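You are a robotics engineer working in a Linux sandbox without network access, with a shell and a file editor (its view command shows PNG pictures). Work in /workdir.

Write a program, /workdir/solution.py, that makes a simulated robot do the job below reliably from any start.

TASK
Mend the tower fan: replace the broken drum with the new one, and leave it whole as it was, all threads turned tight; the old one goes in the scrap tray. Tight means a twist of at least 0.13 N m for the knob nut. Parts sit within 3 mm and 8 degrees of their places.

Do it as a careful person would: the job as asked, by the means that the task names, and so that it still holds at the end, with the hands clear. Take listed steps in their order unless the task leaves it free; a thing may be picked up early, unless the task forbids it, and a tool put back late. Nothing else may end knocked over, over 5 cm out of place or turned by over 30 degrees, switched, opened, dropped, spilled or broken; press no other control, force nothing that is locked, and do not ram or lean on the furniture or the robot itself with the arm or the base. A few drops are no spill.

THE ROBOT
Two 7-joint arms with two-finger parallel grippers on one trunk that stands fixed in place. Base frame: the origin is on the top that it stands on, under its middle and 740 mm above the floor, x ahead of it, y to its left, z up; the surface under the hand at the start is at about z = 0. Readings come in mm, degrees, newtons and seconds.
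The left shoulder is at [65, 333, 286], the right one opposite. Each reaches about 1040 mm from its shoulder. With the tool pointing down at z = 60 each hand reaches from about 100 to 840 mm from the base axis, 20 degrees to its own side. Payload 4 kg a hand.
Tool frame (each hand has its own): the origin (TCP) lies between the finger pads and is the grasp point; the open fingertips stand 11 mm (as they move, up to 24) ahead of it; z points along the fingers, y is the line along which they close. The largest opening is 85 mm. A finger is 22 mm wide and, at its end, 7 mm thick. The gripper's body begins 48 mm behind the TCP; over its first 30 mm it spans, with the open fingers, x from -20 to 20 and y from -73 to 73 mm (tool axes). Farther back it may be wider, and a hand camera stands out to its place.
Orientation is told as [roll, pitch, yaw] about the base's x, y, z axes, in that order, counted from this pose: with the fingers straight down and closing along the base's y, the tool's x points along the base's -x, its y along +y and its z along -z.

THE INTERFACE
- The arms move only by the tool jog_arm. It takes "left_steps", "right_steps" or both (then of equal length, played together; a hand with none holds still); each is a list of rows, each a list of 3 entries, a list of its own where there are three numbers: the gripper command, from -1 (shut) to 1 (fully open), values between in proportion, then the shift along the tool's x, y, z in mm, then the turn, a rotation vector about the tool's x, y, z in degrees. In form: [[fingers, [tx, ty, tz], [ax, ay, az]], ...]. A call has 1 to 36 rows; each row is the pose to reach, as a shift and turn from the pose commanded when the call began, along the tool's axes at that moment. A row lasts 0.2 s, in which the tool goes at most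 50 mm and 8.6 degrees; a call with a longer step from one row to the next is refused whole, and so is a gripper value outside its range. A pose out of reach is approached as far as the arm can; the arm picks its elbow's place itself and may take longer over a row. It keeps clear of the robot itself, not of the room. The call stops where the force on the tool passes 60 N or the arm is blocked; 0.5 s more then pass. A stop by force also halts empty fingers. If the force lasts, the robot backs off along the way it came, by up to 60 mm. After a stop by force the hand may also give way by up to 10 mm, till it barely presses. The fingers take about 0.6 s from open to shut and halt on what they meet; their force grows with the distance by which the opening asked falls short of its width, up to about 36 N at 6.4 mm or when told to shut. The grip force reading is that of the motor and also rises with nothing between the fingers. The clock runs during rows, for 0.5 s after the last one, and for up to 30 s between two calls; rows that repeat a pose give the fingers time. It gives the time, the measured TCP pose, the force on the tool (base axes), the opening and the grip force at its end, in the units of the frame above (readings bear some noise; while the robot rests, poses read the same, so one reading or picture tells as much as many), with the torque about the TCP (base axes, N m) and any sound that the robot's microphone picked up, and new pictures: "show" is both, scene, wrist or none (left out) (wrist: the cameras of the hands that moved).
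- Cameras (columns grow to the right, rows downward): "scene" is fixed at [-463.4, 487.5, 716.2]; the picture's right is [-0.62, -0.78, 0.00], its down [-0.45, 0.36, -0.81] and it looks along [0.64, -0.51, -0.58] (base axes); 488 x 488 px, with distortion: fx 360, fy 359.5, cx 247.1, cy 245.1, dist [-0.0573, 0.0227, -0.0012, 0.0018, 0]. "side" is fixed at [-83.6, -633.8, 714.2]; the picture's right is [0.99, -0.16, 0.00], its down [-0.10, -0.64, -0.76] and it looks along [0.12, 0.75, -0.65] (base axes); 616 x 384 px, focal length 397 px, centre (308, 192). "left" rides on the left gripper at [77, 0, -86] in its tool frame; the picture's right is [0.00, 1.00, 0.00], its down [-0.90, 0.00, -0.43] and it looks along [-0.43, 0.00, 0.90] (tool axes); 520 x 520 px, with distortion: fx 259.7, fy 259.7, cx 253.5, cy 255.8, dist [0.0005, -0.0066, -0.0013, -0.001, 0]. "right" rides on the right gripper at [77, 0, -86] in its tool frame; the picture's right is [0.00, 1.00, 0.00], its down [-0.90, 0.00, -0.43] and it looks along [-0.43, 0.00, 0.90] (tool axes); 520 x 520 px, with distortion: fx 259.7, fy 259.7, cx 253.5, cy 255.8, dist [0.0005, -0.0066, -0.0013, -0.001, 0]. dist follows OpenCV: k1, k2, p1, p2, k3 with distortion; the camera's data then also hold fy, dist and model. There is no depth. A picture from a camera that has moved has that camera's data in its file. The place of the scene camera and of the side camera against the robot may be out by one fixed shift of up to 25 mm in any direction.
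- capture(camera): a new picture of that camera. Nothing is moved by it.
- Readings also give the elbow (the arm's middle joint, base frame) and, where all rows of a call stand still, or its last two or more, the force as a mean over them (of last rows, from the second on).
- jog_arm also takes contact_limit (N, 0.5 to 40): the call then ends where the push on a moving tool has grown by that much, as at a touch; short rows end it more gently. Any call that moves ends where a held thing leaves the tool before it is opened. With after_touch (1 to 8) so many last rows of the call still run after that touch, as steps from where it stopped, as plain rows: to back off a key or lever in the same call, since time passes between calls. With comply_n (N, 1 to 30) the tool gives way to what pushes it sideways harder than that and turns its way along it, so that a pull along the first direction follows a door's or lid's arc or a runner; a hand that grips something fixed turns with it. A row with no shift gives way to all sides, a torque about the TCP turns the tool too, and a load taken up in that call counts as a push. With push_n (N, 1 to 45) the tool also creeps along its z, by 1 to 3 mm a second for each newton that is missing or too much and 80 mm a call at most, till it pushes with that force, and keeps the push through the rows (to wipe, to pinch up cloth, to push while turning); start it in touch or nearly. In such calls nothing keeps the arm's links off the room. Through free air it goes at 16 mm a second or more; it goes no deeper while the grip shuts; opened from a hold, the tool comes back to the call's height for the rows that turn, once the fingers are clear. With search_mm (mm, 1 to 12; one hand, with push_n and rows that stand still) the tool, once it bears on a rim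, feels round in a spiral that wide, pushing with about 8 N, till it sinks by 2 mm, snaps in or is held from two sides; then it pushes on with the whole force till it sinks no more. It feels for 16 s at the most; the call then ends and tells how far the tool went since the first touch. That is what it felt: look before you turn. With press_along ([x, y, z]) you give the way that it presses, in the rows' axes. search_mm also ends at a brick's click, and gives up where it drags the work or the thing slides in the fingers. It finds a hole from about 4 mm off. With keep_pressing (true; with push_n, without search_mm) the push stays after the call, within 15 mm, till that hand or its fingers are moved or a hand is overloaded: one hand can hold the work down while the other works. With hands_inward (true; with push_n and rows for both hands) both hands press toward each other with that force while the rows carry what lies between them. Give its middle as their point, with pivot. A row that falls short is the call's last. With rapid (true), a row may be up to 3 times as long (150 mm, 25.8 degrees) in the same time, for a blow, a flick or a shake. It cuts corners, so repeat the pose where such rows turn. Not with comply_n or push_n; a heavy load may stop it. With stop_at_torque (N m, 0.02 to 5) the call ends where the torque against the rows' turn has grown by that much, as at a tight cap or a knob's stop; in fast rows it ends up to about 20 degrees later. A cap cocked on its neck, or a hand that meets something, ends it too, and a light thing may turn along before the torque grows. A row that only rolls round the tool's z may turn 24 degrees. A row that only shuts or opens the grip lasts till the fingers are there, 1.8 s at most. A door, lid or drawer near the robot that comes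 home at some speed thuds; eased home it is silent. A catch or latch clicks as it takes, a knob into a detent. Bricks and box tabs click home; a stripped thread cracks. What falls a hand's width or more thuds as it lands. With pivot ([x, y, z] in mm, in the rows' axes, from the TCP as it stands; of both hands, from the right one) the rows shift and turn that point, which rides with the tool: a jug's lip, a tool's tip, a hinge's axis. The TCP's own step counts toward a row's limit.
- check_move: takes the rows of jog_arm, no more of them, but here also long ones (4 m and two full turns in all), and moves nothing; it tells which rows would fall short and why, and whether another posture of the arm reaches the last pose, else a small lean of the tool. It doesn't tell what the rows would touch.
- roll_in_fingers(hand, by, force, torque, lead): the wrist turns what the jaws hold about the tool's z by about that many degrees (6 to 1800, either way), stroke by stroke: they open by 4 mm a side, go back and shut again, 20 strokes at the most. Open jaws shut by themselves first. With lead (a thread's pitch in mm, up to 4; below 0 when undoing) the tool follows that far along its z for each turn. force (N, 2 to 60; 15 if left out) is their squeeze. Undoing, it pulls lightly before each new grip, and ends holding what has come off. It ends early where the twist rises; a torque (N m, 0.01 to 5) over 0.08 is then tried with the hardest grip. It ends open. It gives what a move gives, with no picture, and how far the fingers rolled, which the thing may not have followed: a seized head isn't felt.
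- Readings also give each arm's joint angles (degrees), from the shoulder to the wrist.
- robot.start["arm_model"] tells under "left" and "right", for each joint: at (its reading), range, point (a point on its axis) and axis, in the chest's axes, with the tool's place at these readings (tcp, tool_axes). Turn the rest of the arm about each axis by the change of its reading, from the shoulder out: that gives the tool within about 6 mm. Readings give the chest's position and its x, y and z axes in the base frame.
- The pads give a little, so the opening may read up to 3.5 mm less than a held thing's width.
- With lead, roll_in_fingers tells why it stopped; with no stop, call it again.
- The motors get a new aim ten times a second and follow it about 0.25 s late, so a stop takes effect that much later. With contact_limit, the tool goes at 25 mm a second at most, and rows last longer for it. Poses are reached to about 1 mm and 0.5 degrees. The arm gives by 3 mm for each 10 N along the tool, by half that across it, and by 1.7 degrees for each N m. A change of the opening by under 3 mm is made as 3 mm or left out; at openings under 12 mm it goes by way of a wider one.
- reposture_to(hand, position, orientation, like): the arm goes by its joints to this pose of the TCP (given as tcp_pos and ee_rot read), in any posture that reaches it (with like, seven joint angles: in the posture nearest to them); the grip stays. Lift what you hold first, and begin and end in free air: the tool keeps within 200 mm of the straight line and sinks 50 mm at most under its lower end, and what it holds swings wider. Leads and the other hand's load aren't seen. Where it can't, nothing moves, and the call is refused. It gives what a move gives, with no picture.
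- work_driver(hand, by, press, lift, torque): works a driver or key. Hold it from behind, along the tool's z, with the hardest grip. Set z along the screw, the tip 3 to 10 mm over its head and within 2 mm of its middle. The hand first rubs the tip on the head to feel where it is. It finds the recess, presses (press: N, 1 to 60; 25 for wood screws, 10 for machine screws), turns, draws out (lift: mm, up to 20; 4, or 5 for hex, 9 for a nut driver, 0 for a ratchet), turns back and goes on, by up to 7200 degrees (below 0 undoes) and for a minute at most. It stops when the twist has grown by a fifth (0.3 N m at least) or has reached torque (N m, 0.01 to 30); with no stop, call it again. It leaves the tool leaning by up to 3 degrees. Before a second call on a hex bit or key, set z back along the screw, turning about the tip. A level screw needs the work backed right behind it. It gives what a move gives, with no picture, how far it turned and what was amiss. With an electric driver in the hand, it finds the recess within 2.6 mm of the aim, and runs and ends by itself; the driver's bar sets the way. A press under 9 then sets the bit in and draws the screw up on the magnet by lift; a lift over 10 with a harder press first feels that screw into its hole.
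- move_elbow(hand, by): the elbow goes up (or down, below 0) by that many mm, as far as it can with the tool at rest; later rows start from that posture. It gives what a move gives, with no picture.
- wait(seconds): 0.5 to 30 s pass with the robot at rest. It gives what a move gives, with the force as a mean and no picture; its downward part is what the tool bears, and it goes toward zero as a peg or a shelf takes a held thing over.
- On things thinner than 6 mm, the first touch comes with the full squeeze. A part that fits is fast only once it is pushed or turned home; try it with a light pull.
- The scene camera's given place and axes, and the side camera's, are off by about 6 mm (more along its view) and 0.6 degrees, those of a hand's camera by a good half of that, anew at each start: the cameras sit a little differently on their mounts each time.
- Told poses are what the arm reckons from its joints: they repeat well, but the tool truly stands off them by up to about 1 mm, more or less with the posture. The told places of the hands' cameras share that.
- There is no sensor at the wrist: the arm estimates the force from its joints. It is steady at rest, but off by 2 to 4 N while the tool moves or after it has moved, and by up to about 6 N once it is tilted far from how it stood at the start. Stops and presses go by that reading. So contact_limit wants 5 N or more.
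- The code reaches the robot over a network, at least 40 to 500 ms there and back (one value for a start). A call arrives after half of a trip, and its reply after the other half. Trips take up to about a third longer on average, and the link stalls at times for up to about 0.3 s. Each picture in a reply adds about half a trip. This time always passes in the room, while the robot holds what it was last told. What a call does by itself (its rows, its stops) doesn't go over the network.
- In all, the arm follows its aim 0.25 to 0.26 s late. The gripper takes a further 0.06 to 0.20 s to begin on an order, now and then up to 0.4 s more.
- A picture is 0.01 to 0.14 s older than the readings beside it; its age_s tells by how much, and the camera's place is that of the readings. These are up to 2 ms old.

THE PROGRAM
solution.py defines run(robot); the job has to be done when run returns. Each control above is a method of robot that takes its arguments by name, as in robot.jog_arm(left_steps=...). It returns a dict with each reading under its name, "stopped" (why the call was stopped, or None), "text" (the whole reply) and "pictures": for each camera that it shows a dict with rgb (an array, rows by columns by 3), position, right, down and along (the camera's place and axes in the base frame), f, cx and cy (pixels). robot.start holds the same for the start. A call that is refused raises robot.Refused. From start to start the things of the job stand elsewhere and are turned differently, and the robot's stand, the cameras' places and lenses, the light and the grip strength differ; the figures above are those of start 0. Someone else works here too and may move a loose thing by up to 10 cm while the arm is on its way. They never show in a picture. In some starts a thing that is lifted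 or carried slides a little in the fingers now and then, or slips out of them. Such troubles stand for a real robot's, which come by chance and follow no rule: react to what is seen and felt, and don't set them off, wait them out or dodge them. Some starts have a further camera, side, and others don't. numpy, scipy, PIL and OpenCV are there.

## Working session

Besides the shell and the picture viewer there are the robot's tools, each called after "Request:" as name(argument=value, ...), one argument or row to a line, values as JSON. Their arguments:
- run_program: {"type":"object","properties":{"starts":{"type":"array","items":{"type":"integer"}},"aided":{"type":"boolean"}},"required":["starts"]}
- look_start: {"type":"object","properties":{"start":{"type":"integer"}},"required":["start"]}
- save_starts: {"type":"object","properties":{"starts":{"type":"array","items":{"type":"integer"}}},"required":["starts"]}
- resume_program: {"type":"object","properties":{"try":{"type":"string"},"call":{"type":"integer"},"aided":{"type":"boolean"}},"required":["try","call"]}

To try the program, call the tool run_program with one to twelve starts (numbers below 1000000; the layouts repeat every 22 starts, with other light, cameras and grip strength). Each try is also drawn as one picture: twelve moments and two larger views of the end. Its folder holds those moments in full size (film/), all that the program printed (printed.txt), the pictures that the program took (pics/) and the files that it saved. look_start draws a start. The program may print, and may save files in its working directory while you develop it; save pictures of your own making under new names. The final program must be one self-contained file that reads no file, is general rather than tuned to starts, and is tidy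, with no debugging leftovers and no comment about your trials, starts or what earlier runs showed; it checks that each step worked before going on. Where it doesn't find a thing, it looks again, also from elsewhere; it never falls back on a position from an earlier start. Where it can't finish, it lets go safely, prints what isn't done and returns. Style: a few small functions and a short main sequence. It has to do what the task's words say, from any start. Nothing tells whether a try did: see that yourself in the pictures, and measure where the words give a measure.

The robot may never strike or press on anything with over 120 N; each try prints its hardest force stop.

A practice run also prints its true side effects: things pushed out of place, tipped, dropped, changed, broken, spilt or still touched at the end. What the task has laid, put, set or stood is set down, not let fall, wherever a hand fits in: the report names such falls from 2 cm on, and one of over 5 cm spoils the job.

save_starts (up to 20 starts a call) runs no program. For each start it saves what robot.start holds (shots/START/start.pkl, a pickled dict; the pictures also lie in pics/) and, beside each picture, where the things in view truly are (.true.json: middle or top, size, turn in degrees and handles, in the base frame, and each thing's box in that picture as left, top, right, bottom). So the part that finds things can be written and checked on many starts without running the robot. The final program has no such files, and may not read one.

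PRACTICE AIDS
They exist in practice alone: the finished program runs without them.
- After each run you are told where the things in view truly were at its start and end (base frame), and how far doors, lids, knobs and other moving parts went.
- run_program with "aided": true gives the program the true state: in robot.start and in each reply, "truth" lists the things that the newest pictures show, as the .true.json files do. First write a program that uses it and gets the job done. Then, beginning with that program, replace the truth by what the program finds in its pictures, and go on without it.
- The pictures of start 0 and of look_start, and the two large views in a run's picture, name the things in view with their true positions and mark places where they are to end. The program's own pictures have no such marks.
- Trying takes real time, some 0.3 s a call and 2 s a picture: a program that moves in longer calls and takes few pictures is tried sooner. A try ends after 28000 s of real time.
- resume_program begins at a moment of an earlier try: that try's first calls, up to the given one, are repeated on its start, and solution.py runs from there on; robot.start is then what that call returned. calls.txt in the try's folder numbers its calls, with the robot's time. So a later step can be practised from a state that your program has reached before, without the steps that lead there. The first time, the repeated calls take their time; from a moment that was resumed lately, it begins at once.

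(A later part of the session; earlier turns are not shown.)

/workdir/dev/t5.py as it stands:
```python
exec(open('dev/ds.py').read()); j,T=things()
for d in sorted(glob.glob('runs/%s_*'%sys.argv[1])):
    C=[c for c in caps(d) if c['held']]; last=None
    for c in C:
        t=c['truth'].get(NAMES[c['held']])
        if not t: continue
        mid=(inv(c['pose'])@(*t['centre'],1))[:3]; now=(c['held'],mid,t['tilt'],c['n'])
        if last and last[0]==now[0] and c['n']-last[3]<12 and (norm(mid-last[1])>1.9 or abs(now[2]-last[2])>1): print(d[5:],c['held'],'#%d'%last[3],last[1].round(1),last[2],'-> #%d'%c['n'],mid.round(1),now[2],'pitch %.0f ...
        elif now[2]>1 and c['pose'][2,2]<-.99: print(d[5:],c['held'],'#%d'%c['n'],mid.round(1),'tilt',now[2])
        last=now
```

```bash
cd /workdir && cat dev/src/c_job.py
```

```text
# ---------------------------------------------------------------- the job

LEVEL = (8, 8, 0, 0, 0, 0)
HEADINGS = np.arange(0, 360, 10)
BACK = frame((0, 0, -HOVER))


class Job:
    def __init__(self, robot):
        self.fan = Thing("fan", "white", [(2, 0), (8, 6), (8, 16), (6, 20), (2, 22)], box=(40, 40))
        self.tray = Thing("scrap tray", "red", [(6, 0), (9, 3), (9, 28)], box=(66, 51))
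        self.old = Thing("broken drum", "brown", [(21, 0), (21, 90)], bore=3.4, seat=31, grip=85)
        self.new = Thing("new drum", "blue", [(21, 0), (21, 90)], bore=3.4, seat=31, grip=85)
        self.sleeve = Thing("sleeve", "white", [(29, 0), (29, 106)], bore=25, seat=22, grip=98)
        self.plate = Thing("top plate", "teal", [(24.8, 0), (28, 4), (29, 5), (29, 12.5), (27.5, 14)],
                           bore=3.4, seat=124, grip=25)
        self.knob = Thing("knob nut", "dark", [(15.8, 0), (15.8, 16), (15, 17)], seat=138, grip=27.5)
        self.stack = [self.old, self.sleeve, self.plate, self.knob]     # what is on the fan, from below
        self.room = Room(robot, [self.fan, self.tray, self.new, *self.stack])
        self.worker = self.stroke = None    # the arm that works at the fan, and the headings it can sweep there

    # ---- finding things

    def put_fan(self, pose):
        self.fan.pose = pose
        for part in self.stack:
            part.pose = pose @ frame((0, 0, part.seat))

    def likeness(self, thing, view, poses, play=0.25):
        """How much the view looks as if the thing stood at each pose; the fan counts with its top."""
        tops = [p for p in self.stack[-2:] if p is not self.sleeve] if thing is self.fan else []
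        scores = [view.match(p, poses @ frame((0, 0, p.seat)), play) for p in tops]
        return np.mean(scores + [view.match(thing, poses, play)], 0)

    def scan(self, thing, view, near, reach):
        poses = frame(lattice(near, reach, 6))
        best = poses[self.likeness(thing, view, poses).argmax()]
        if not thing.round:
            poses = frame(lattice(best[:3, 3], 15, 5)[:, None], np.arange(0, 180, 5)).reshape(-1, 4, 4)
            best = poses[self.likeness(thing, view, poses, 0.1).argmax()]
        return best

    def sight(self, thing, view, near=None):
        """Seek a thing in a view, where it was and then round about; note its pose if it is there."""
        near = thing.pose[:3, 3] if near is None else near
        for start in ([] if thing.pose is None else [thing.pose]) + [None]:
            start = self.scan(thing, view, near, 140) if start is None else start
            (pose,), (share,) = fit([view], [thing], [start], [(8, 8, 0, 0, 0, 0 if thing.round else 6)])
            if share > 0.42 and self.likeness(thing, view, pose[None])[0] > 0.25:
                break
        else:
            return False
        if thing.pose is not None:
            period = 1 if thing.round else 90 if thing is self.fan else 180
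            pose = pose @ frame(yaw=period * round(bearing((inv(pose) @ thing.pose)[:3, 0]) / period))
        if thing is self.fan:
            self.put_fan(pose @ frame(yaw=button_turn(view, pose) or 0))
        else:
            thing.pose = pose @ frame(yaw=louvre_turn(view, pose)) if thing is self.sleeve else pose
        return True

    def look_over(self, point):
        """Take a picture of a point on the bench from high up, with the hand that does it best."""
        poses = np.concatenate([tool(point, HEADINGS, pitch) @ frame((x, 0, -back))
                                for pitch, x, back in ((0, 0, 320), (0, 90, 320), (0, -90, 320), (25, -60, 350))])
        arms = [arm for arm in self.room.arms if not arm.held]
        costs = np.array([self.room.cost(arm, poses, arm.width) + self.effort(arm, poses) for arm in arms])
        which, best = np.unravel_index(costs.argmin(), costs.shape)
        if costs.min() < BLOCKED:
            self.room.go(arms[which], poses[best])
        return self.room.look(arms[which].name)

    def find(self, thing, views=None):
        """Search the bench for a thing: likely places first, then those not yet looked at."""
        room = self.room
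        views = views or [room.look(name) for name in room.fixed_cameras + [arm.name for arm in room.arms]]
        places = frame(lattice((100, 0, 0), 760, 12))
        posts = room.posts()[:6]
        free = (norm(places[:, None, :2, 3] - posts[:, :2], axis=2) - posts[:, 2]).min(1) > thing.radius / 2
        places = places[free & (room.bench.room[room.bench.index(places[:, :3, 3])] > 30)]
        likely = np.max([self.likeness(thing, view, places) for view in views], 0)
        centre = frame((200, 0, 0)) if thing.pose is None else thing.pose
        unseen = np.ones(len(places))
        for _ in range(8):
            guess = places[((np.maximum(likely, 0.3) - apart(places, centre) / 3000) * unseen).argmax()]
            view = self.look_over(guess[:3, 3])
            if self.sight(thing, view, guess[:3, 3]):
                return
            unseen = np.minimum(unseen, apart(places, guess) / 250)
            likely = np.maximum(likely, self.likeness(thing, view, places))
        raise Trouble(f"the {thing.name} is not to be found")

    def sight_part(self, part, view):
        """Sight a part; one on the fan by way of the fan."""
        return self.sight(self.fan if part in self.stack else part, view)

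    def measure_in_hand(self, arm, view):
        """See how the held part sits between the fingers."""
        part = arm.held
        firm, slid = (fit([view], [part.placed(arm.in_hand)], [arm.pose], [slack])
                      for slack in ((3, 2, 0, 0, 0, 0), (3, 2, 4, 0, 3, 0)))
        (pose,), (share,) = slid if slid[1] > firm[1] + 0.15 else firm
        pose = pose @ arm.in_hand
        if share < 0.3:
            raise Trouble(f"the {part.name} doesn't show in the hand")
        if part is self.sleeve:
            pose = pose @ frame(yaw=louvre_turn(view, pose))
        arm.in_hand = inv(arm.pose) @ pose

    # ---- choosing hands, grasps and places

    def effort(self, arm, poses):
        """A small cost for the way to each pose."""
        turn = abs(wrap(bearing(poses[..., :3, 1]) - bearing(arm.pose[:3, 1])))
        return turn / 300 + apart(poses, arm.pose) / 500

    def lift(self, part, place):
        """How far a part has to go straight up from a place to be clear."""
        return ROD_TOP + 18 - part.seat if self.host(place) is self.fan else 50

    def host(self, place):
        """The fan or the tray, if the place is on or in it."""
        for thing, reach in ((self.fan, 10), (self.tray, 60)):
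            if apart(place, thing.pose).max() < reach:
                return thing
        return None

    def site_cost(self, arm, part, places, grasps):
        """The cost of taking or leaving a part at each place with each grasp."""
        host, at = self.host(places), places[:, None] @ grasps
        skip = [part, host] + (self.stack if host is self.fan else [])
        stages = np.stack([at, at @ BACK, raised(at, self.lift(part, places))])
        return self.room.cost(arm, stages, min(2 * part.radius + 24, 85), skip).max(0)

    def on_fan(self, part):
        return (self.fan.pose @ frame((0, 0, part.seat)))[None], np.zeros(1)

    def in_tray(self, part):
        points = np.array([(x, y, 4) for x in (-24, 0, 24) for y in (-12, 0, 12)])
        return self.tray.pose @ frame(points), norm(points[:, :2], axis=1) / 25

    def on_bench(self, part):
        """Bare spots, with a cost for being far from the fan or in the way of other things."""
        bench, points = self.room.bench, lattice((100, 0, 0), 760, 25)
        posts = self.room.posts([part])
        space = (norm(points[:, None, :2] - posts[:, :2], axis=2) - posts[:, 2]).min(1)
        space = np.minimum(space, depth_in(bench.bare)[bench.index(points)]) - part.radius
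        points, space = points[space > 15], space[space > 15]
        cost = norm(points - self.fan.pose[:3, 3], axis=1) / 300 + 3 * shortfall(space, 45)
        if part.height > 40:
            for thing in (self.fan, self.tray, self.new):
                if thing is not part:
                    cost += 12 * shortfall(apart(frame(points), thing.pose), 170)
        best = np.argsort(cost)[:150]
        if not len(best):
            raise Trouble(f"there is no room for the {part.name}")
        return frame(points[best]), cost[best]

    def ways(self, part, at_fan):
        """The hands and grasps that come into question, with a cost for the slant."""
        for arm in [self.worker] if at_fan else self.room.arms:
            for pitch in (0,) if at_fan or part.height < 40 else (0, 25, 45, -25):
                yield arm, tool((0, 0, part.grip - abs(pitch) / 15), HEADINGS, pitch), abs(pitch) / 25

    def plan(self, part, goal):
        """The cost, hand and grasp of the best way to bring the part to the goal in one go."""
        places, extra = goal(part)
        to_fan, options = goal == self.on_fan, []
        for arm, grasps, slant in self.ways(part, to_fan or part in self.stack):
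            take = self.site_cost(arm, part, part.pose[None], grasps)[0] + self.effort(arm, part.pose @ grasps)
            if take.min() < BLOCKED:
                keyed = to_fan and part in (self.sleeve, self.plate)
                leave = self.site_cost(arm, part, places, grasps if keyed else grasps[::3]) + extra[:, None]
                total = take + slant + (leave[0] if keyed else leave.min())
                options.append((total.min(), arm, grasps[total.argmin()]))
        return min(options, key=lambda option: option[0], default=(np.inf, None, None))

    def relay(self, part, goal):
        """Spots on the bench from which some hand can bring the part on to the goal."""
        places, extra = goal(part)
        spots, cost = self.on_bench(part)
        last = [((self.site_cost(arm, part, places, grasps) + extra[:, None]).min() + slant, arm, grasps)
                for arm, grasps, slant in self.ways(part, goal == self.on_fan)]
        leave, arm, grasps = min(last, key=lambda option: option[0])
        cost = cost + leave + self.site_cost(arm, part, spots, grasps[::3]).min(1)
        return lambda _: (spots, cost)

    def choose_worker(self):
        """Choose the arm that stands best at the fan, and the longest stroke that it has there."""
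        options, headings = [], np.arange(-155, 156, 5)
        for arm in self.room.arms:
            azimuth = bearing(self.fan.pose[:3, 3] - arm.shoulder)
            points = self.fan.pose[:3, 3] + np.outer((165, 175, 118, 270), (0, 0, 1))
            costs = self.room.cost(arm, tool(points[:, None], azimuth + headings), 56, [self.fan, *self.stack])
            sweep = costs[:2].max(0)
            options += [(sweep[a:b + 1].max() + costs[:, a:b + 1].max(0).min() + 200 / (b - a), arm,
                         azimuth + headings[[a, b]]) for a in range(len(headings)) for b in range(a + 8, len(headings))]
        cost, self.worker, self.stroke = min(options, key=lambda option: option[0])
        if cost >= BLOCKED:
            raise Trouble("no hand can work at the fan")

    def calibrate(self):
        """Find where the worker's camera truly sits, by rolling it round over the fan."""
        arm, views = self.worker, []
        azimuth = bearing(self.fan.pose[:3, 3] - arm.shoulder)
        for heading, z in ((145, 280), (50, 220), (-50, 280), (-145, 220)):
            headings, heights = np.meshgrid(np.arange(-155, 156, 10), np.arange(205, 300, 15))
            poses = tool(self.fan.pose[:3, 3] + heights[..., None] * (0, 0, 1), azimuth + headings)
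            cost = self.room.cost(arm, poses, arm.width) + abs(headings - heading) / 30 + abs(heights - z) / 100
            self.room.go(arm, poses.reshape(-1, 4, 4)[cost.argmin()])
            views.append(self.room.look(arm.name))
            before = self.fan.pose
            if not self.sight(self.fan, views[-1]) or apart(before, self.fan.pose) > 15:
                raise Trouble("the fan isn't where it was")
        things = [self.fan] + [part for part in self.stack[-2:] if part is not self.sleeve][:1]
        poses, _ = fit(views, things, [t.pose for t in things], [(8, 8, 0, 0, 0, 6), LEVEL][:len(things)],
                       (4, 4, 4, 0.4, 0.4, 0.4))
        self.put_fan(poses[0])

    # ---- taking and leaving

    def approach(self, arm, part, grasp):
        """Bring the open fingers round the part, looking at it on the way."""
        arm.opening = min(2 * part.radius + 24, 85)
        target = part.pose @ grasp
        self.room.go(arm, target @ BACK, [target])
        if not self.sight_part(part, self.room.look(arm.name)):
            self.find(self.fan if part in self.stack else part)
            raise Trouble(f"the {part.name} has been moved")
        if apart(part.pose @ grasp, target) > 15:
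            raise Trouble(f"the {part.name} has been moved")
        target[:3, 3] = (part.pose @ grasp)[:3, 3]
        arm.line(target @ frame((0, 0, -45)))
        if arm.line(target @ frame((0, 0, -4)), 5, contact_limit=8):
            arm.line(target @ BACK)
            raise Trouble(f"the fingers meet something at the {part.name}")
        arm.settle(target, 0.7)

    def close_on(self, arm, part):
        arm.grip(0)
        if abs(arm.width + 1 - 2 * part.radius) > 4:
            self.let_go(arm, part)
            raise Trouble(f"the fingers missed the {part.name}")

    def let_go(self, arm, part):
        arm.grip(2 * part.radius + 24)
        arm.held = None
        arm.line(arm.pose @ BACK)

    def lift_out(self, arm, part):
        """Lift the gripped part clear, and see that it came along, and alone."""
        arm.held, arm.in_hand = part, inv(arm.pose) @ part.pose
        arm.line(raised(arm.pose, self.lift(part, part.pose)), 15)
        if part in self.stack:
            self.stack.remove(part)
        self.measure_in_hand(arm, self.room.look(arm.name))

    def hold_over(self, arm, goal):
        """Carry the held part to just over the best place of the goal; gives that place."""
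        part = arm.held
        for _ in range(4):
            places, extra = goal(part)
            keyed = goal == self.on_fan and part in (self.sleeve, self.plate)
            turns = frame(yaw=np.zeros(1) if keyed else HEADINGS)
            grasps = turns @ inv(arm.in_hand)
            cost = self.site_cost(arm, part, places, grasps) + extra[:, None] + self.effort(arm, places[:, None] @ grasps)
            i, j = np.unravel_index(cost.argmin(), cost.shape)
            if cost.min() >= BLOCKED:
                raise Trouble(f"the hand can't set the {part.name} down there")
            target, host = places[i] @ grasps[j], self.host(places[i])
            self.room.go(arm, raised(target, self.lift(part, places[i])), [target])
            view = self.room.look(arm.name)
            self.measure_in_hand(arm, view)
            if host is None:
                return places[i] @ turns[j]
            before = host.pose
            if not self.sight(host, view):
                raise Trouble(f"the {host.name} has been moved")
            if apart(before, host.pose) < 15 and abs(bearing((inv(before) @ host.pose)[:3, 0])) < 15:
                return goal(part)[0][i] @ turns[j]
        raise Trouble(f"the {host.name} doesn't stay in its place")

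    def height_left(self, arm, place):
        return (arm.pose @ arm.in_hand)[2, 3] - place[2, 3]

    def set_down(self, arm, place):
        """Lower the held part until it stands."""
        target = place @ inv(arm.in_hand)
        arm.line(raised(target, 35))
        arm.line(raised(target, -4), 5, contact_limit=6)
        if self.height_left(arm, place) > 5:
            arm.line(raised(target, 50))
            raise Trouble(f"something is under the {arm.held.name}")

    def fit_on(self, arm, place):
        """Lower the held part over the rod on to its seat; the knob, on to the start of its thread."""
        part, target = arm.held, place @ inv(arm.in_hand)
        tip = ROD_TOP - part.seat
        home = 8 if part is self.knob else 2
        arm.line(raised(target, tip + 6))
        arm.settle(raised(target, tip + 2.5))
        for _ in range(3):
            arm.line(raised(arm.pose, -3 - self.height_left(arm, place)), 5, contact_limit=7)
            left = self.height_left(arm, place)
            if left < home:
                return
            if part is self.sleeve and left < 8:
                for angle in (14, -28, 14):
                    if self.height_left(arm, place) >= home:
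                        arm.roll(angle, 2, push_n=6, stop_at_torque=0.25)
            else:
                arm.jog([arm.row()] * 2, push_n=8, search_mm=3)
            if self.height_left(arm, place) < home:
                return
        arm.line(raised(target, tip + 18))
        raise Trouble(f"the {part.name} doesn't go home")

    def leave(self, arm, goal):
        """Bring the held part to the goal and see that it is there."""
        part = arm.held
        place = self.hold_over(arm, goal)
        if goal == self.on_fan:
            self.fit_on(arm, place)
            self.stack.append(part)
        else:
            self.set_down(arm, place)
        part.pose = place
        if part is self.knob and goal == self.on_fan:
            arm.held = None
            return
        self.let_go(arm, part)
        if not self.sight_part(part, self.room.look(arm.name)):
            raise Trouble(f"the {part.name} isn't where it was set down")

    def bring(self, part, goal):
        """Bring a part to the goal, by way of a spot on the bench where one grasp can't do it."""
        for _ in range(3):
            cost, arm, grasp = self.plan(part, goal)
            stage = goal
            if cost > 6 and goal != self.on_bench:
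                stop = self.relay(part, goal)
                first = self.plan(part, stop)
                if first[0] + 2 < cost:
                    (cost, arm, grasp), stage = first, stop
            if cost >= BLOCKED:
                break
            self.approach(arm, part, grasp)
            self.close_on(arm, part)
            self.lift_out(arm, part)
            self.leave(arm, stage)
            if stage == goal:
                return
        raise Trouble(f"no hand can bring the {part.name} to its place")

    # ---- the knob nut

    def swing_back(self, arm, heading, height):
        """Open the fingers, roll back to the heading and grip the knob again, standing at height."""
        arm.line(raised(arm.pose, 1))
        arm.grip(2 * self.knob.radius + 14)
        arm.roll(heading - self.heading())
        arm.settle(tool(self.fan.pose[:3, 3] + (0, 0, height + self.knob.grip), heading), 1.2)
        self.close_on(arm, self.knob)

    def heading(self):
        """The worker's heading, counted as its stroke is."""
        return self.stroke.mean() + wrap(bearing(self.worker.pose[:3, 1]) + 90 - self.stroke.mean())

    def take_knob(self, heading):
        self.approach(self.worker, self.knob, inv(self.knob.pose) @ tool(
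            self.knob.pose[:3, 3] + (0, 0, self.knob.grip), heading))
        self.close_on(self.worker, self.knob)

    def unscrew(self):
        """Undo the knob nut, pressing lightly so that the fan stays put, and lay it aside."""
        arm, (low, high), turned = self.worker, self.stroke, 0
        self.room.go(arm, tool(self.fan.pose[:3, 3] + (0, 0, 235), low),
                     tool(self.fan.pose[:3, 3] + (0, 0, 170), np.linspace(low, high, 8)))
        self.take_knob(low)
        while True:
            arm.roll(high - low, push_n=9)
            turned += high - low
            height = self.knob.seat + min(turned / 360, 6)
            if turned > 6.4 * 360:
                break
            self.swing_back(arm, low, height)
        self.knob.pose = raised(self.fan.pose, height)
        self.lift_out(arm, self.knob)
        self.leave(arm, self.on_bench)

    def tighten(self):
        """Run the knob nut down its thread, which it stands on, until it holds against the twist."""
        arm, (low, high), turned = self.worker, self.stroke, 0
        while turned < 10 * 360:
            before = self.heading()
            span = min(before - low, 310 if turned < 4 * 360 else 200)
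            stopped = span > 10 and arm.roll(-span, 13 if turned < 4 * 360 else 6, push_n=9, stop_at_torque=0.3)
            after = self.heading()
            turned += before - after
            if stopped and before - after < 20:
                self.let_go(arm, self.knob)
                return
            if after - low < 30:
                self.swing_back(arm, high, self.knob.seat + max(6 - turned / 360, 0))
        raise Trouble("the knob nut doesn't tighten")


def persist(step, *arguments):
    """Do a step, again if it meets with trouble."""
    for attempt in range(4):
        try:
            return step(*arguments)
        except Trouble as trouble:
            print("again:", trouble)
            if attempt == 3:
                raise


def run(robot):
    job = Job(robot)
    try:
        for arm in job.room.arms:
            job.room.get_ready(arm)
        for thing in (job.tray, job.new, job.fan):
            job.find(thing, job.room.first_views)
        job.choose_worker()
        job.calibrate()
        job.unscrew()
        for part, goal in ((job.plate, job.on_bench), (job.sleeve, job.on_bench), (job.old, job.in_tray),
                           (job.new, job.on_fan), (job.sleeve, job.on_fan), (job.plate, job.on_fan),
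                           (job.knob, job.on_fan)):
            job.bring(part, goal)
        job.tighten()
        job.room.look(job.worker.name)
        job.room.stand_by(job.worker)
    except Trouble as trouble:
        print("Not done:", trouble)
```

```bash
cd /workdir && cat dev/build.sh dev/wrap.py dev/lg dev/fk; ls dev
```

```text
#!/bin/bash
# build.sh [final] [extra.py]
cd /workdir; cat dev/src/a_see.py dev/src/b_move.py dev/src/c_job.py > dev/sol.py
if [ "$1" == final ]; then cp dev/sol.py solution.py; else
{ cat dev/sol.py; [ -n "$1" ] && cat $1; echo; echo "_STEPS='find get_ready stand_by approach lift_out hold_over set_down fit_on bring unscrew tighten relay recover'.split()"; cat dev/wrap.py; } > solution.py; fi
python3 -m py_compile solution.py && wc -l dev/sol.py


# ======== development wrapper (not part of the final program) ========
import time as _time, json as _json, traceback as _tb, pickle as _pk
_LOG=open('log.txt','w'); _T={'t':0,'n':0,'truth':{},'cpu':0}
_NAMES={'fan':'tower fan foot','scrap tray':'scrap tray','broken drum':'broken drum','new drum':'drum','sleeve':'louvre sleeve','top plate':'top plate','knob nut':'knob nut'}
def _log(*a): print('%6.1f #%d'%(_T['t'],_T['n']),*a,file=_LOG,flush=True)
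def _r(v,n=1): return np.round(np.asarray(v,float),n).tolist()
def _p(P): return None if P is None else '%s y%.1f t%.1f'%(_r(P[:3,3]),bearing(P[:3,0]),np.degrees(np.arccos(min(1,abs(P[2,2])))))
def _tr(t):
    x=_T['truth'].get(_NAMES[t.name])
    return '' if not x else 'TRUE %s z%s y%s t%s'%(x['centre'][:2],x['foot_top_z'][0],x['yaw'],x['tilt'])
class _Proxy:
    def __init__(s,r): s._r=r; s.start=r.start; s.Refused=r.Refused; _T['truth'].update({t['name']:t for t in r.start.get('truth',[]) if 'centre' in t})
    def __getattr__(s,n):
        f=getattr(s._r,n)
        def g(**k):
            r=f(**k); _T['n']+=1; _T['t']=r.get('time',_T['t'])
            if n=='capture':
                _T['truth'].update({t['name']:t for t in r.get('truth',[]) if 'centre' in t}); _log('   capture',k['camera'])
                if 'truth' in r: _json.dump(r['truth'],open('truth_%03d.json'%_T['n'],'w'))
            elif n=='check_move':
                if 'short' in r['text']: _log('   CHECK',r['text'][:260])
            else:
                h=k.get('hand') or ('left' if 'left_steps' in k else 'right'); rows=k.get(h+'_steps',[])
                ex=[l for l in r['text'].split('\n') if not l.startswith(('left_','right_','time','chest','left joints','right joints','stopped'))]
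                _log('  ',n[:4],h[0],len(rows),{a:b for a,b in k.items() if a[-5:]!='steps' and a not in('show','hand')} or '',(_r(rows[-1][1]),_r(rows[-1][2],0)) if rows else '','->',r[h+'_tcp_pos'],r[h+'_ee_rot'],'F',r[h+'_force'],'Tz',r[h+'_wrist_torque'][2],'w',r[h+'_width'],'q',np.round(r[h+'_joint angles']).astype(int).tolist(),'STOP '+r['stopped'][:110] if r['stopped'] else '',ex or '')
            return r
        return g
def _wrap(cls,name,after=None):
    f=getattr(cls,name)
    def g(s,*a,**k):
        if not after: _log('>',name,*[getattr(x,'name',getattr(x,'__name__','')) for x in a])
        t=_time.process_time()
        try: r=f(s,*a,**k)
        except Trouble as e: _log('! TROUBLE in',name,e); raise
        if after: _log('=',name,after(s,a,r),'cpu %.1f'%(_time.process_time()-t))
        return r
    setattr(cls,name,g)
_fit=fit
def fit(views,things,poses,*a,**k):
    r=_fit(views,things,poses,*a,**k); _log('   fit',[(t.name,_p(p),round(float(c),2)) for t,p,c in zip(things,*r)]); return r
for _n in _STEPS: 
    for _c in(Job,Room):
        if hasattr(_c,_n): _wrap(_c,_n)
_wrap(Job,'sight',lambda s,a,r:'%s %s %s %s'%(a[0].name,bool(r),_p(a[0].pose),_tr(a[0])))
_wrap(Job,'measure_in_hand',lambda s,a,r:'%s %s inhand %s %s'%(a[0].held.name,_p(a[0].pose@a[0].in_hand),_p(a[0].in_hand),_tr(a[0].held)))
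_wrap(Job,'plan',lambda s,a,r:'%s cost %.1f %s %s'%(a[0].name,r[0],r[1] and r[1].name,_p(r[2])))
_wrap(Job,'choose_worker',lambda s,a,r:'%s %s'%(s.worker.name,_r(s.stroke)))
_wrap(Job,'calibrate',lambda s,a,r:'%s %s %s %s'%(_r(s.worker.mount[:3,3]),_r(Rotation.from_matrix(s.worker.mount[:3,:3]).as_rotvec(degrees=True),2),_p(s.fan.pose),_tr(s.fan)))
_wrap(Room,'route',lambda s,a,r:'%s %d rows to %s maxcost %.1f'%(a[0].name,len(r),_r(a[0].polar(a[1]),0),s.cost(a[0],r,a[0].width,other_stays=True).max()))
_run=run
def run(robot):
    t=_time.time()
    try: _run(_Proxy(robot))
    except Exception: _log(_tb.format_exc()); print(_tb.format_exc()[-300:])
    _log('END real %.0f cpu %.0f'%(_time.time()-t,_time.process_time()))
#!/bin/bash
# lg RUN START [n] : compact tail of log
f=/workdir/runs/$1_start$2/log.txt
sed -e 's/ q \[[^]]*\]//' -e 's/\.0\([],]\)/\1/g' -e 's/, /,/g' -e 's/ cpu [0-9.]*//' -e 's/  */ /g' -e 's/; the commanded pose is now.*//' $f | grep -v "capture" | if [ -n "$4" ]; then awk -v a=$3 -v b=$4 '{n=substr($2,2)+0; if(n>=a&&n<=b)print}'; else tail -${3:-20}; fi | cut -c1-${W:-210}
#!/bin/bash
export MALLOC_MMAP_THRESHOLD_=2000000000 MALLOC_TRIM_THRESHOLD_=2000000000 OPENBLAS_NUM_THREADS=1; exec python3 /workdir/dev/fake.py "$@"
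build.sh
caps.py
colstat.py
ds.py
e1.py
e10.py
e2.py
e20.py
e3.py
e4.py
e5.py
e6.py
e7.py
e8.py
e9.py
fake.py
fk
geo.py
ih.py
lg
lib0.py
mont.py
ov.py
ov2.py
sol.py
src
t1.py
t2.py
t3.py
t4.py
t5.py
t6.py
tl.py
vm.py
wrap.py
```

View /workdir/start0/pics/000_scene.png

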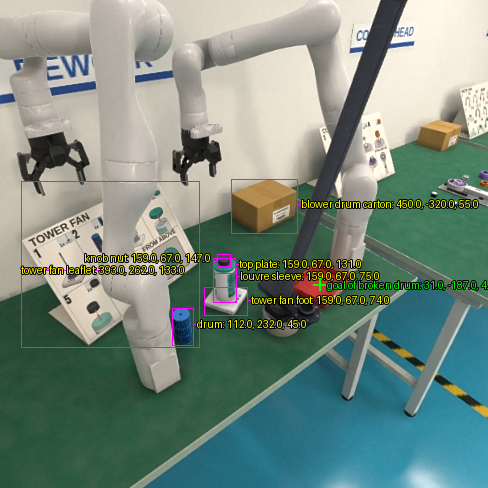

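```bash
cd /workdir && cat dev/fake.py && ls runs | tail -20 && ls runs/017_start0 | head -30 && nproc && free -g
```

```text
# offline kinematic stand-in for the robot: python3 dev/fake.py [-m] starts...   (uses solution.py = dev build)
import sys,os,time,io,contextlib; sys.path.insert(0,'/workdir/dev'); import geo

SRC=open(os.environ.get('SOL','/workdir/solution.py')).read()
def one(s,events=()):
    d=f'/workdir/fake/{s}'; os.makedirs(d,exist_ok=True); os.chdir(d)
    G={}; exec(compile(SRC,'solution.py','exec'),G); np=G['np']; cv2=G['cv2']; cv2.setNumThreads(1)
    frame,tool,nudge,inv,norm,carried,bearing,wrap,Rot=[G[k] for k in 'frame tool nudge inv norm carried bearing wrap Rotation'.split()]
    class Refused(Exception): pass
    class F:
        def __init__(f):
            f.Refused=Refused; f.start=geo.load(s%22); T=geo.truth(s%22); f.t=0; f.rng=np.random.default_rng(s); f.n=0
            j=G['Job'](f); f.j=j; f.arms={a.name:a for a in j.room.arms}
            for a in f.arms.values(): a.aim=a.pose.copy(); a.got=None; a.q7=a.joints[6]
            P=lambda n:frame((*T[n]['centre'][:2],0),T[n]['yaw']-90)
            j.fan.pose=P('tower fan foot'); j.new.pose=P('drum'); j.tray.pose=P('scrap tray')@frame(yaw=90)
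            f.stack=[j.old,j.sleeve,j.plate,j.knob]
            for p in f.stack: p.pose=j.fan.pose@frame((0,0,p.seat))
            f.parts=[j.new,*f.stack]; f.turns=0; f.fan0=j.fan.pose.copy()
            f.boxes=[(frame((*t['centre'][:2],0),t['yaw']),np.array(t['size'])) for n,t in T.items() if 'leaflet' in n or 'carton' in n]
            pts=j.room.bench.cells[np.any([v.shows('green',v.project(j.room.bench.cells))>.8 for v in j.room.first_views],0)&(j.room.bench.room>0)][:,:2]
            f.rect=cv2.minAreaRect(np.float32(pts)); f.rect=(f.rect[0],(f.rect[1][0]-20,f.rect[1][1]-20),f.rect[2]); f.worst={}
            f.cam=inv(f.arms['left'].pose)@G['View'](f.start['pictures']['left']).told; f.events=list(events)
        def reply(f,stopped=None):
            r={'stopped':stopped,'text':'','time':f.t}
            for n,a in f.arms.items():
                e=Rot.from_matrix((a.pose@inv(tool((0,0,0),180)))[:3,:3]).as_euler('xyz',degrees=True)
                el,lean,_=a.posture(a.pose)
                r.update({n+'_tcp_pos':a.pose[:3,3].round(1).tolist(),n+'_ee_rot':e.round(1).tolist(),n+'_force':[0,0,0],n+'_wrist_torque':[0,0,0],n+'_width':round(float(a.width),1),n+'_joint angles':[0,lean,0,0,0,0,a.q7],n+'_elbow':el})
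            return r
        def note(f,k,v):
            if v<f.worst.get(k,(25,))[0]: f.worst[k]=(round(float(v)),'#%d'%G['_T']['n'])
        def audit(f,a):
            h=a.polar(a.pose)[3]*(-1 if a.name=='left' else 1); a.q7+=wrap(h-a.q7)
            if abs(a.q7)>185: f.note('q7 '+a.name,185-abs(a.q7))
            el,lean,play=a.posture(a.pose); c,r=a.spheres(a.pose,a.width,el); f.note('play',play+20)
            for P,sz in f.boxes:
                l=carried(inv(P),c)-(0,0,sz[2]/2); q=abs(l)-sz/2
                if sz[2]>200: q[:,1]=abs(l[:,1])-sz[1]/2*np.clip(.5-l[:,2]/sz[2],0,1)
                f.note('leaflet' if sz[2]>200 else 'carton',(norm(np.maximum(q,0),axis=1)-r).min())
            o=f.arms['left' if a.name=='right' else 'right']; f.note('arms',G['gaps'](c,r,*o.spheres(o.pose,o.width,o.posture(o.pose)[0])))
            f.note('edge',min(cv2.pointPolygonTest(cv2.boxPoints(f.rect),(float(x),float(y)),True)-q for (x,y,z),q in zip(c[:-3],r))+50)
            for p in f.parts:
                if p is not a.got and norm(p.pose[:2,3]-a.pose[:2,3])>p.radius*.6+(0 if abs(a.pose[2,2])>.99 else 60) and abs(p.pose[2,2])>.9:
                    l=carried(inv(p.pose),c); f.note('hit',(np.hypot(np.maximum(norm(l[:,:2],axis=1)-p.radius,0),np.maximum(l[:,2]-p.height,0))-r).min()+20)
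        def floor(f,p):
            j=f.j
            if norm(p.pose[:2,3]-j.fan.pose[:2,3])<8: return p.seat+(6 if p is j.knob else 0) if norm(p.pose[:2,3]-j.fan.pose[:2,3])<2.5 else 148
            return 4 if (abs((inv(j.tray.pose)@p.pose)[:2,3])<(75,60)).all() else 0
        def move_thing(f,p,d,yaw=0):
            M=frame(d)@frame(p.pose[:3,3])@frame(yaw=yaw)@frame(-p.pose[:3,3])
            for q in [p]+(f.stack if p is f.j.fan else []): q.pose=M@q.pose
        def jog_arm(f,show=None,**k):
            for e in f.events[:]:
                if e(f,k): f.events.remove(e)
            n='left' if 'left_steps' in k else 'right'; a=f.arms[n]; rows=k[n+'_steps']; j=f.j
            if not 1<=len(rows)<=36: raise Refused('count')
            S=[np.eye(4)]+[nudge(np.r_[r[1],r[2]]) for r in rows]
            for i in range(len(rows)):
                D=inv(S[i])@S[i+1]; rv=Rot.from_matrix(D[:3,:3]).as_rotvec(degrees=True); dv=np.subtract(rows[i][2],rows[i-1][2] if i else 0)
                if norm(D[:3,3])>50 or norm(dv)>(24 if norm(D[:3,3])<1.2 and norm(rv[:2])<.3 else 8.6) or abs(rows[i][0])>1: raise Refused('row %d steps %s %s %s'%(i+1,D[:3,3].round(1),rv.round(1),dv.round(1)))
            A=a.aim.copy(); stop=None; f.t+=.7+.2*len(rows)
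            for r,s_ in zip(rows,S[1:]):
                before=a.pose; a.pose=A@s_
                if 'push_n' in k: a.pose[2,3]=before[2,3]
                want=(r[0]+1)*42.5
                if a.got and want>a.width+2:
                    p=a.got; a.got=a.held=None
                    if not(p is j.knob and p in f.stack):
                        low=carried(p.pose,p.points)[:,2].min(); f.note('fall',25-(low-f.floor(p))*2); p.pose[2,3]-=low-f.floor(p)
                        if norm(p.pose[:2,3]-j.fan.pose[:2,3])<8: f.stack.append(p)
                if not a.got:
                    a.width=want
                    for p in sorted(f.parts,key=lambda p:p not in f.stack[-1:]):
                        l=(inv(p.pose)@a.pose)[:3,3]
                        if want<2*p.radius and abs((inv(a.pose)@p.pose@(0,0,np.clip(l[2],0,p.height),1))[[0,1]]).max()<12 and -20<l[2]<p.height+18 and norm(l[:2])<35 and p not in f.stack[:-1]:
                            a.got=a.held=p; a.width=2*p.radius-.5; p.pose=frame(-a.pose[:3,1]*(inv(a.pose)@p.pose@(0,0,np.clip(l[2],0,p.height),1))[1])@p.pose; a.in_hand=inv(a.pose)@p.pose; break
                p=a.got
                if p:
                    dy=wrap(bearing(a.pose[:3,1])-bearing(before[:3,1])); new=a.pose@a.in_hand
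                    if p is j.knob and p in f.stack:
                        f.turns=min(f.turns+dy,2200); p.pose=j.fan.pose@frame((0,0,138+min(f.turns/360,6)))
                        if f.turns<-10 and k.get('stop_at_torque'): f.turns-=dy; a.pose=before; stop='torque'; break
                        if f.turns>2100 and new[2,3]>148: f.stack.remove(p); p.pose=new
                        elif new[2,3]>148: f.note('fan lifted',148-new[2,3])
                    else:
                        if p in f.stack: f.stack.remove(p)
                        p.pose=new; under=f.floor(p)-carried(new,p.points)[:,2].min()
                        if under>0:
                            a.pose=frame((0,0,under))@a.pose; p.pose=a.pose@a.in_hand
                            if p is j.knob and f.floor(p)==144: f.stack.append(p); f.turns=2150
                            if k.get('contact_limit') and under>1: stop='contact'; break
                            if under>6: f.note('pressed',-under)
                f.audit(a)
            if 'search_mm' in k and a.got and norm(a.got.pose[:2,3]-j.fan.pose[:2,3])<6:
                a.pose=frame(j.fan.pose[:3,3]+(0,0,a.got.seat+6*(a.got is j.knob))-a.got.pose[:3,3])@a.pose; a.got.pose=a.pose@a.in_hand; f.note('searched',0)
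            a.aim=a.pose.copy() if stop else a.pose@frame((0,0,.55*k['push_n'])) if 'push_n' in k else A@S[-1]
            return f.reply(stop)
        def check_move(f,**k):
            n='left' if 'left_steps' in k else 'right'; a=f.arms[n]
            play=a.posture(np.array([a.aim@nudge(np.r_[r[1],r[2]]) for r in k[n+'_steps']]))[2]
            return {'text':'would fall short' if play.min()<-3 else 'ok','stopped':None}
        def move_elbow(f,**k): return f.reply()
        def wait(f,**k): return f.reply()
        def capture(f,camera):
            p=dict(f.start['pictures'][camera]); j=f.j
            if camera in f.arms:
                C=f.arms[camera].pose@f.cam; p.update(position=C[:3,3],right=C[:3,0],down=C[:3,1],along=C[:3,2],dist=np.zeros(5))
            v=G['View'](p); C=v.told; H,W=p['rgb'].shape[:2]
            u,w=np.meshgrid((np.arange(W)-p['cx'])/p['f'],(np.arange(H)-p['cy'])/p['f']); ray=np.dstack([u,w,u*0+1])@C[:3,:3].T
            X=C[:2,3]+ray[...,:2]*(C[2,3]/np.maximum(-ray[...,2:],1e-3)); (cx,cy),(a,b),t=f.rect; t=np.radians(t); X=(X-(cx,cy))@np.array([[np.cos(t),-np.sin(t)],[np.sin(t),np.cos(t)]])
            im=np.where((abs(X)<(a/2,b/2)).all(-1)[...,None],(52,96,76),(150,140,130)).astype('u1')
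            col={'white':(215,215,210),'red':(200,50,40),'brown':(130,90,40),'blue':(50,110,220),'teal':(45,125,110),'dark':(55,55,58),'x':(170,150,120)}
            items=[(t.pose,t.points,t.colour,t.bore) for t in [j.fan,j.tray,*f.parts]]
            for P,sz in f.boxes: items.append((P,np.array([(x*sz[0]/2,y*sz[1]/2*(1 if z==0 or sz[2]<200 else 0),z*sz[2]) for x in(-1,1) for y in(-1,1) for z in(0,1)]),'x',None))
            for x,y,r,h in [(0,0,51,45),(-20,0,40,104),(60,330,48,250),(60,-330,48,250)]: items.append((frame((x,y,0)),G['lathe']([(r,0),(r,h)]),'x',None))
            def order(it): W_=carried(it[0],it[1]); return (W_[:,2].max()>60,-round(norm(W_[:,:2].mean(0)-C[:2,3])/40),W_[:,2].max())
            for P,pts,c,bore in sorted(items,key=order):
                for q,cc in((pts,col[c]),(bore,tuple(int(x*.5) for x in col[c]))):
                    if q is not None and (carried(inv(C)@P,q)[:,2]>15).any(): cv2.fillConvexPoly(im,cv2.convexHull(np.int32(v.project(carried(P,q))*16)),cc,cv2.LINE_8,4)
            p['rgb']=np.clip(im+f.rng.normal(0,2,im.shape),0,255).astype('u1'); cv2.imwrite('%03d.png'%(G['_T']['n']+1),p['rgb'][...,::-1]) if os.environ.get('PICS') else 0
            return {'pictures':{camera:p},'stopped':None,'text':''}
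    f=F(); G['louvre_turn']=lambda v,P:bearing((inv(P)@f.j.sleeve.pose)[:3,0]); G['button_turn']=lambda v,P:90*round(bearing((inv(P)@f.j.fan.pose)[:3,0])/90)
    o=io.StringIO(); t=time.time()
    with contextlib.redirect_stdout(o): G['run'](f)
    j=f.j; ok=f.stack==[j.new,j.sleeve,j.plate,j.knob] and f.turns<=0 and f.floor(j.old)==4 and abs(bearing((inv(j.fan.pose)@j.sleeve.pose)[:3,0]))<6 and not any(a.got for a in f.arms.values())
    log=open('log.txt').read()
    return '%d %s t%.0f cpu%.0f lifts %d %s %s'%(s,'OK' if ok else 'FAIL',f.t,time.time()-t,log.count('> lift_out'),f.worst,o.getvalue()[-400:].replace('\n',' | '))
def job(s):
    ev=()
    if os.environ.get('EV'): g={}; exec(open('/workdir/dev/events.py').read(),g); ev=g[os.environ['EV']](s)
    return one(s,ev)
if __name__=='__main__':
    from multiprocessing import Pool
    with Pool(2) as P:
        for r in P.imap(job,list(map(int,sys.argv[1:]))): print(r,flush=True)
014_start3
014_start7
015_start0
015_start1
016_start0
016_start1
016_start13
016_start3
017_start0
017_start1
017_start11
017_start13
017_start17
017_start19
017_start2
017_start21
017_start3
017_start6
017_start7
017_start8
calls.txt
film
film.png
log.txt
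pics
printed.txt
solution.py
truth_005.json
truth_011.json
truth_014.json
truth_017.json
truth_020.json
truth_023.json
truth_026.json
truth_031.json
truth_080.json
truth_084.json
truth_089.json
truth_092.json
truth_098.json
truth_101.json
truth_106.json
truth_109.json
truth_115.json
truth_118.json
truth_123.json
truth_126.json
truth_134.json
truth_137.json
truth_142.json
2
               total        used        free      shared  buff/cache   available
Mem:               3           0           3           0           0           3
Swap:              0           0           0
```

```bash
cd /workdir && W=330 dev/lg 017 11 12; echo; python3 dev/t5.py 017 2>&1 | tail -30; echo; W=250 dev/lg 017 6 16
```

```text
 197.4 #76 > lift_out left knob nut
 198.8 #77 jog_ l 3 ([-0,0,-32.9],[-0,-0,0]) -> [87,-90.2,199] [0.1,0.1,-112.3] F [-1.6,-1.3,-1.4] Tz 0.05 w 32.0 
 198.8 #78 fit [('knob nut','[86.8,-91.2,199] y67.7 t0.1',0.76)]
 198.8 #78 fit [('knob nut','[96.3,-67.3,200.7] y67.5 t56.7',0.25)]
 198.8 #78 = measure_in_hand knob nut [86.6,-90.8,171.3] y-120.5 t0.2 inhand [-0.7,-0.2,27.7] y-171.8 t0.1 TRUE [87,-91] z172.0 y-67.0 t0
 198.8 #78 > hold_over left on_bench
 198.8 #78 = route left 43 rows to [-99,536,78,-153,-0] maxcost 0.1
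 207.1 #80 jog_ l 22 ([-45.9,-34.7,-47.5],[-12,2,163]) -> [37.2,-119.4,246.7] [0,8.2,84.3] F [-1,-0.4,-1.2] Tz 0.19 w 32.0 
 211.2 #81 jog_ l 21 ([59.5,54.2,179.7],[-11,-2,156]) -> [-12.5,-182.8,112] [-0.1,2.6,-45.8] F [-1.1,-1.3,-0.4] Tz 0.06 w 1.6 STOP stopped in row 18 (left hand): the held thing left the tool
 211.2 #81 ! TROUBLE in hold_over the left hand was held up: stopped in row 18 (left hand): the held thing left the tool
 211.2 #81 ! TROUBLE in unscrew the left hand was held up: stopped in row 18 (left hand): the held thing left the tool
 211.2 #81 END real 518

017_start1 knob nut #81 [ 1.2  0.1 19.2] 0 -> #85 [ 0.9  0.5 18.6] 3 pitch 3
017_start17 top plate #235 [-0.1 -0.2 18. ] 0 -> #238 [ 0.3 -0.2 18.2] 2 pitch 3
017_start21 top plate #518 [ 0.6 -0.5 18.2] 0 -> #521 [ 1.1 -0.5 17.1] 4 pitch 5
017_start3 broken drum #155 [15.7  0.  34.7] 0 -> #158 [17.9  0.3 35.7] 1 pitch 25
017_start3 sleeve #193 [-0.7  0.5 45.9] 0 -> #196 [-1.   0.3 51.3] 0 pitch 0
017_start3 top plate #217 [-1.4 -0.3 17.4] 0 -> #221 [-0.7 -0.4 19.1] 2 pitch 2
017_start7 knob nut #135 [ 0.5 -0.3 18.4] 0 -> #138 [ 0.3 -1.5 18. ] 3 pitch 3
017_start7 top plate #153 [ 1.1 -0.9 18. ] 0 -> #156 [ 0.7 -0.7 20.1] 1 pitch 0
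017_start8 broken drum #181 [ 1.5  0.2 40.8] 0 -> #184 [ 0.   1.4 39.9] 1 pitch 0
017_start8 sleeve #218 [-0.5  0.4 45.6] 0 -> #221 [ 0.   0.5 48.3] 0 pitch 0

 347.3 #188 = plan top plate cost 0.4 left [0,0,25] y10.0 t0.0
 347.3 #188 > approach left top plate 
 347.3 #188 = route left 7 rows to [-83,509,95,123,0] maxcost 0.1
 350.4 #190 jog_ l 7 ([-51.9,132.9,95.1],[0,-0,-24]) -> [125,-175.7,94.8] [-0.1,-0.2,-139.5] F [0.3,1,-1.3] Tz 0.1 w 82.8 
 350.4 #191 fit [('top plate','[124.2,-175,0] y30.0 t0.0',0.83)]
 350.4 #191 = sight top plate True [124.2,-175,0] y30.0 t0.0 TRUE [125,-175] z0.0 y120.0 t0
 351.6 #192 jog_ l 1 ([-0.3,-0.4,24.9],[-0,0,0]) -> [124.4,-174.3,70.2] [0,0.2,-140.2] F [-0.6,1.2,-2.2] Tz 0.1 w 82.4 
 354.1 #193 jog_ l 9 {'contact_limit': 8} ([-0.2,0.1,41.1],[0,-0,-0]) -> [124.2,-175.2,28.8] [0,0.1,-140.2] F [-0.5,0.2,-0.3] Tz -0.01 w 82.4 
 354.9 #194 jog_ l 1 ([0,-0,4],[0,-0,-0]) -> [124.1,-175.2,26.3] [0,0.1,-140.2] F [0.6,-0.6,-0.5] Tz -0.03 w 82.8 
 355.8 #195 jog_ l 1 ([0.1,-0,0.7],[0,-0,-0]) -> [124.7,-175.2,25.7] [-0.2,0.1,-140.2] F [2,0.9,1.4] Tz -0.02 w 83.2 
 356.7 #196 jog_ l 1 ([-0.1,-0.1,0.2],[-0,-0,-0]) -> [125.2,-175,25.7] [-0.1,-0.4,-139.9] F [0.1,-0.6,0.1] Tz -0.11 w 83.2 
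 358.3 #197 jog_ l 1 ([0,0,0],[0,0,0]) -> [124.3,-175,24.4] [-0.1,-0.2,-139.6] F [0.6,0.3,-2.9] Tz 0.05 w 0.0 
 359.8 #198 jog_ l 1 ([0,0,0],[0,0,0]) -> [124.3,-175.1,24.6] [0,-0.2,-139.6] F [0.7,0.2,-2.9] Tz 0.05 w 82.8 
 361.0 #199 jog_ l 3 ([-0.2,-0.1,-69.7],[-0,-0,-0]) -> [123.8,-174.5,93.9] [0,-0.3,-139.6] F [-0.9,-2.5,-3.2] Tz 0.18 w 82.8 
 361.0 #199 ! TROUBLE in bring the fingers missed the top plate
 361.0 #199 END real 857
```

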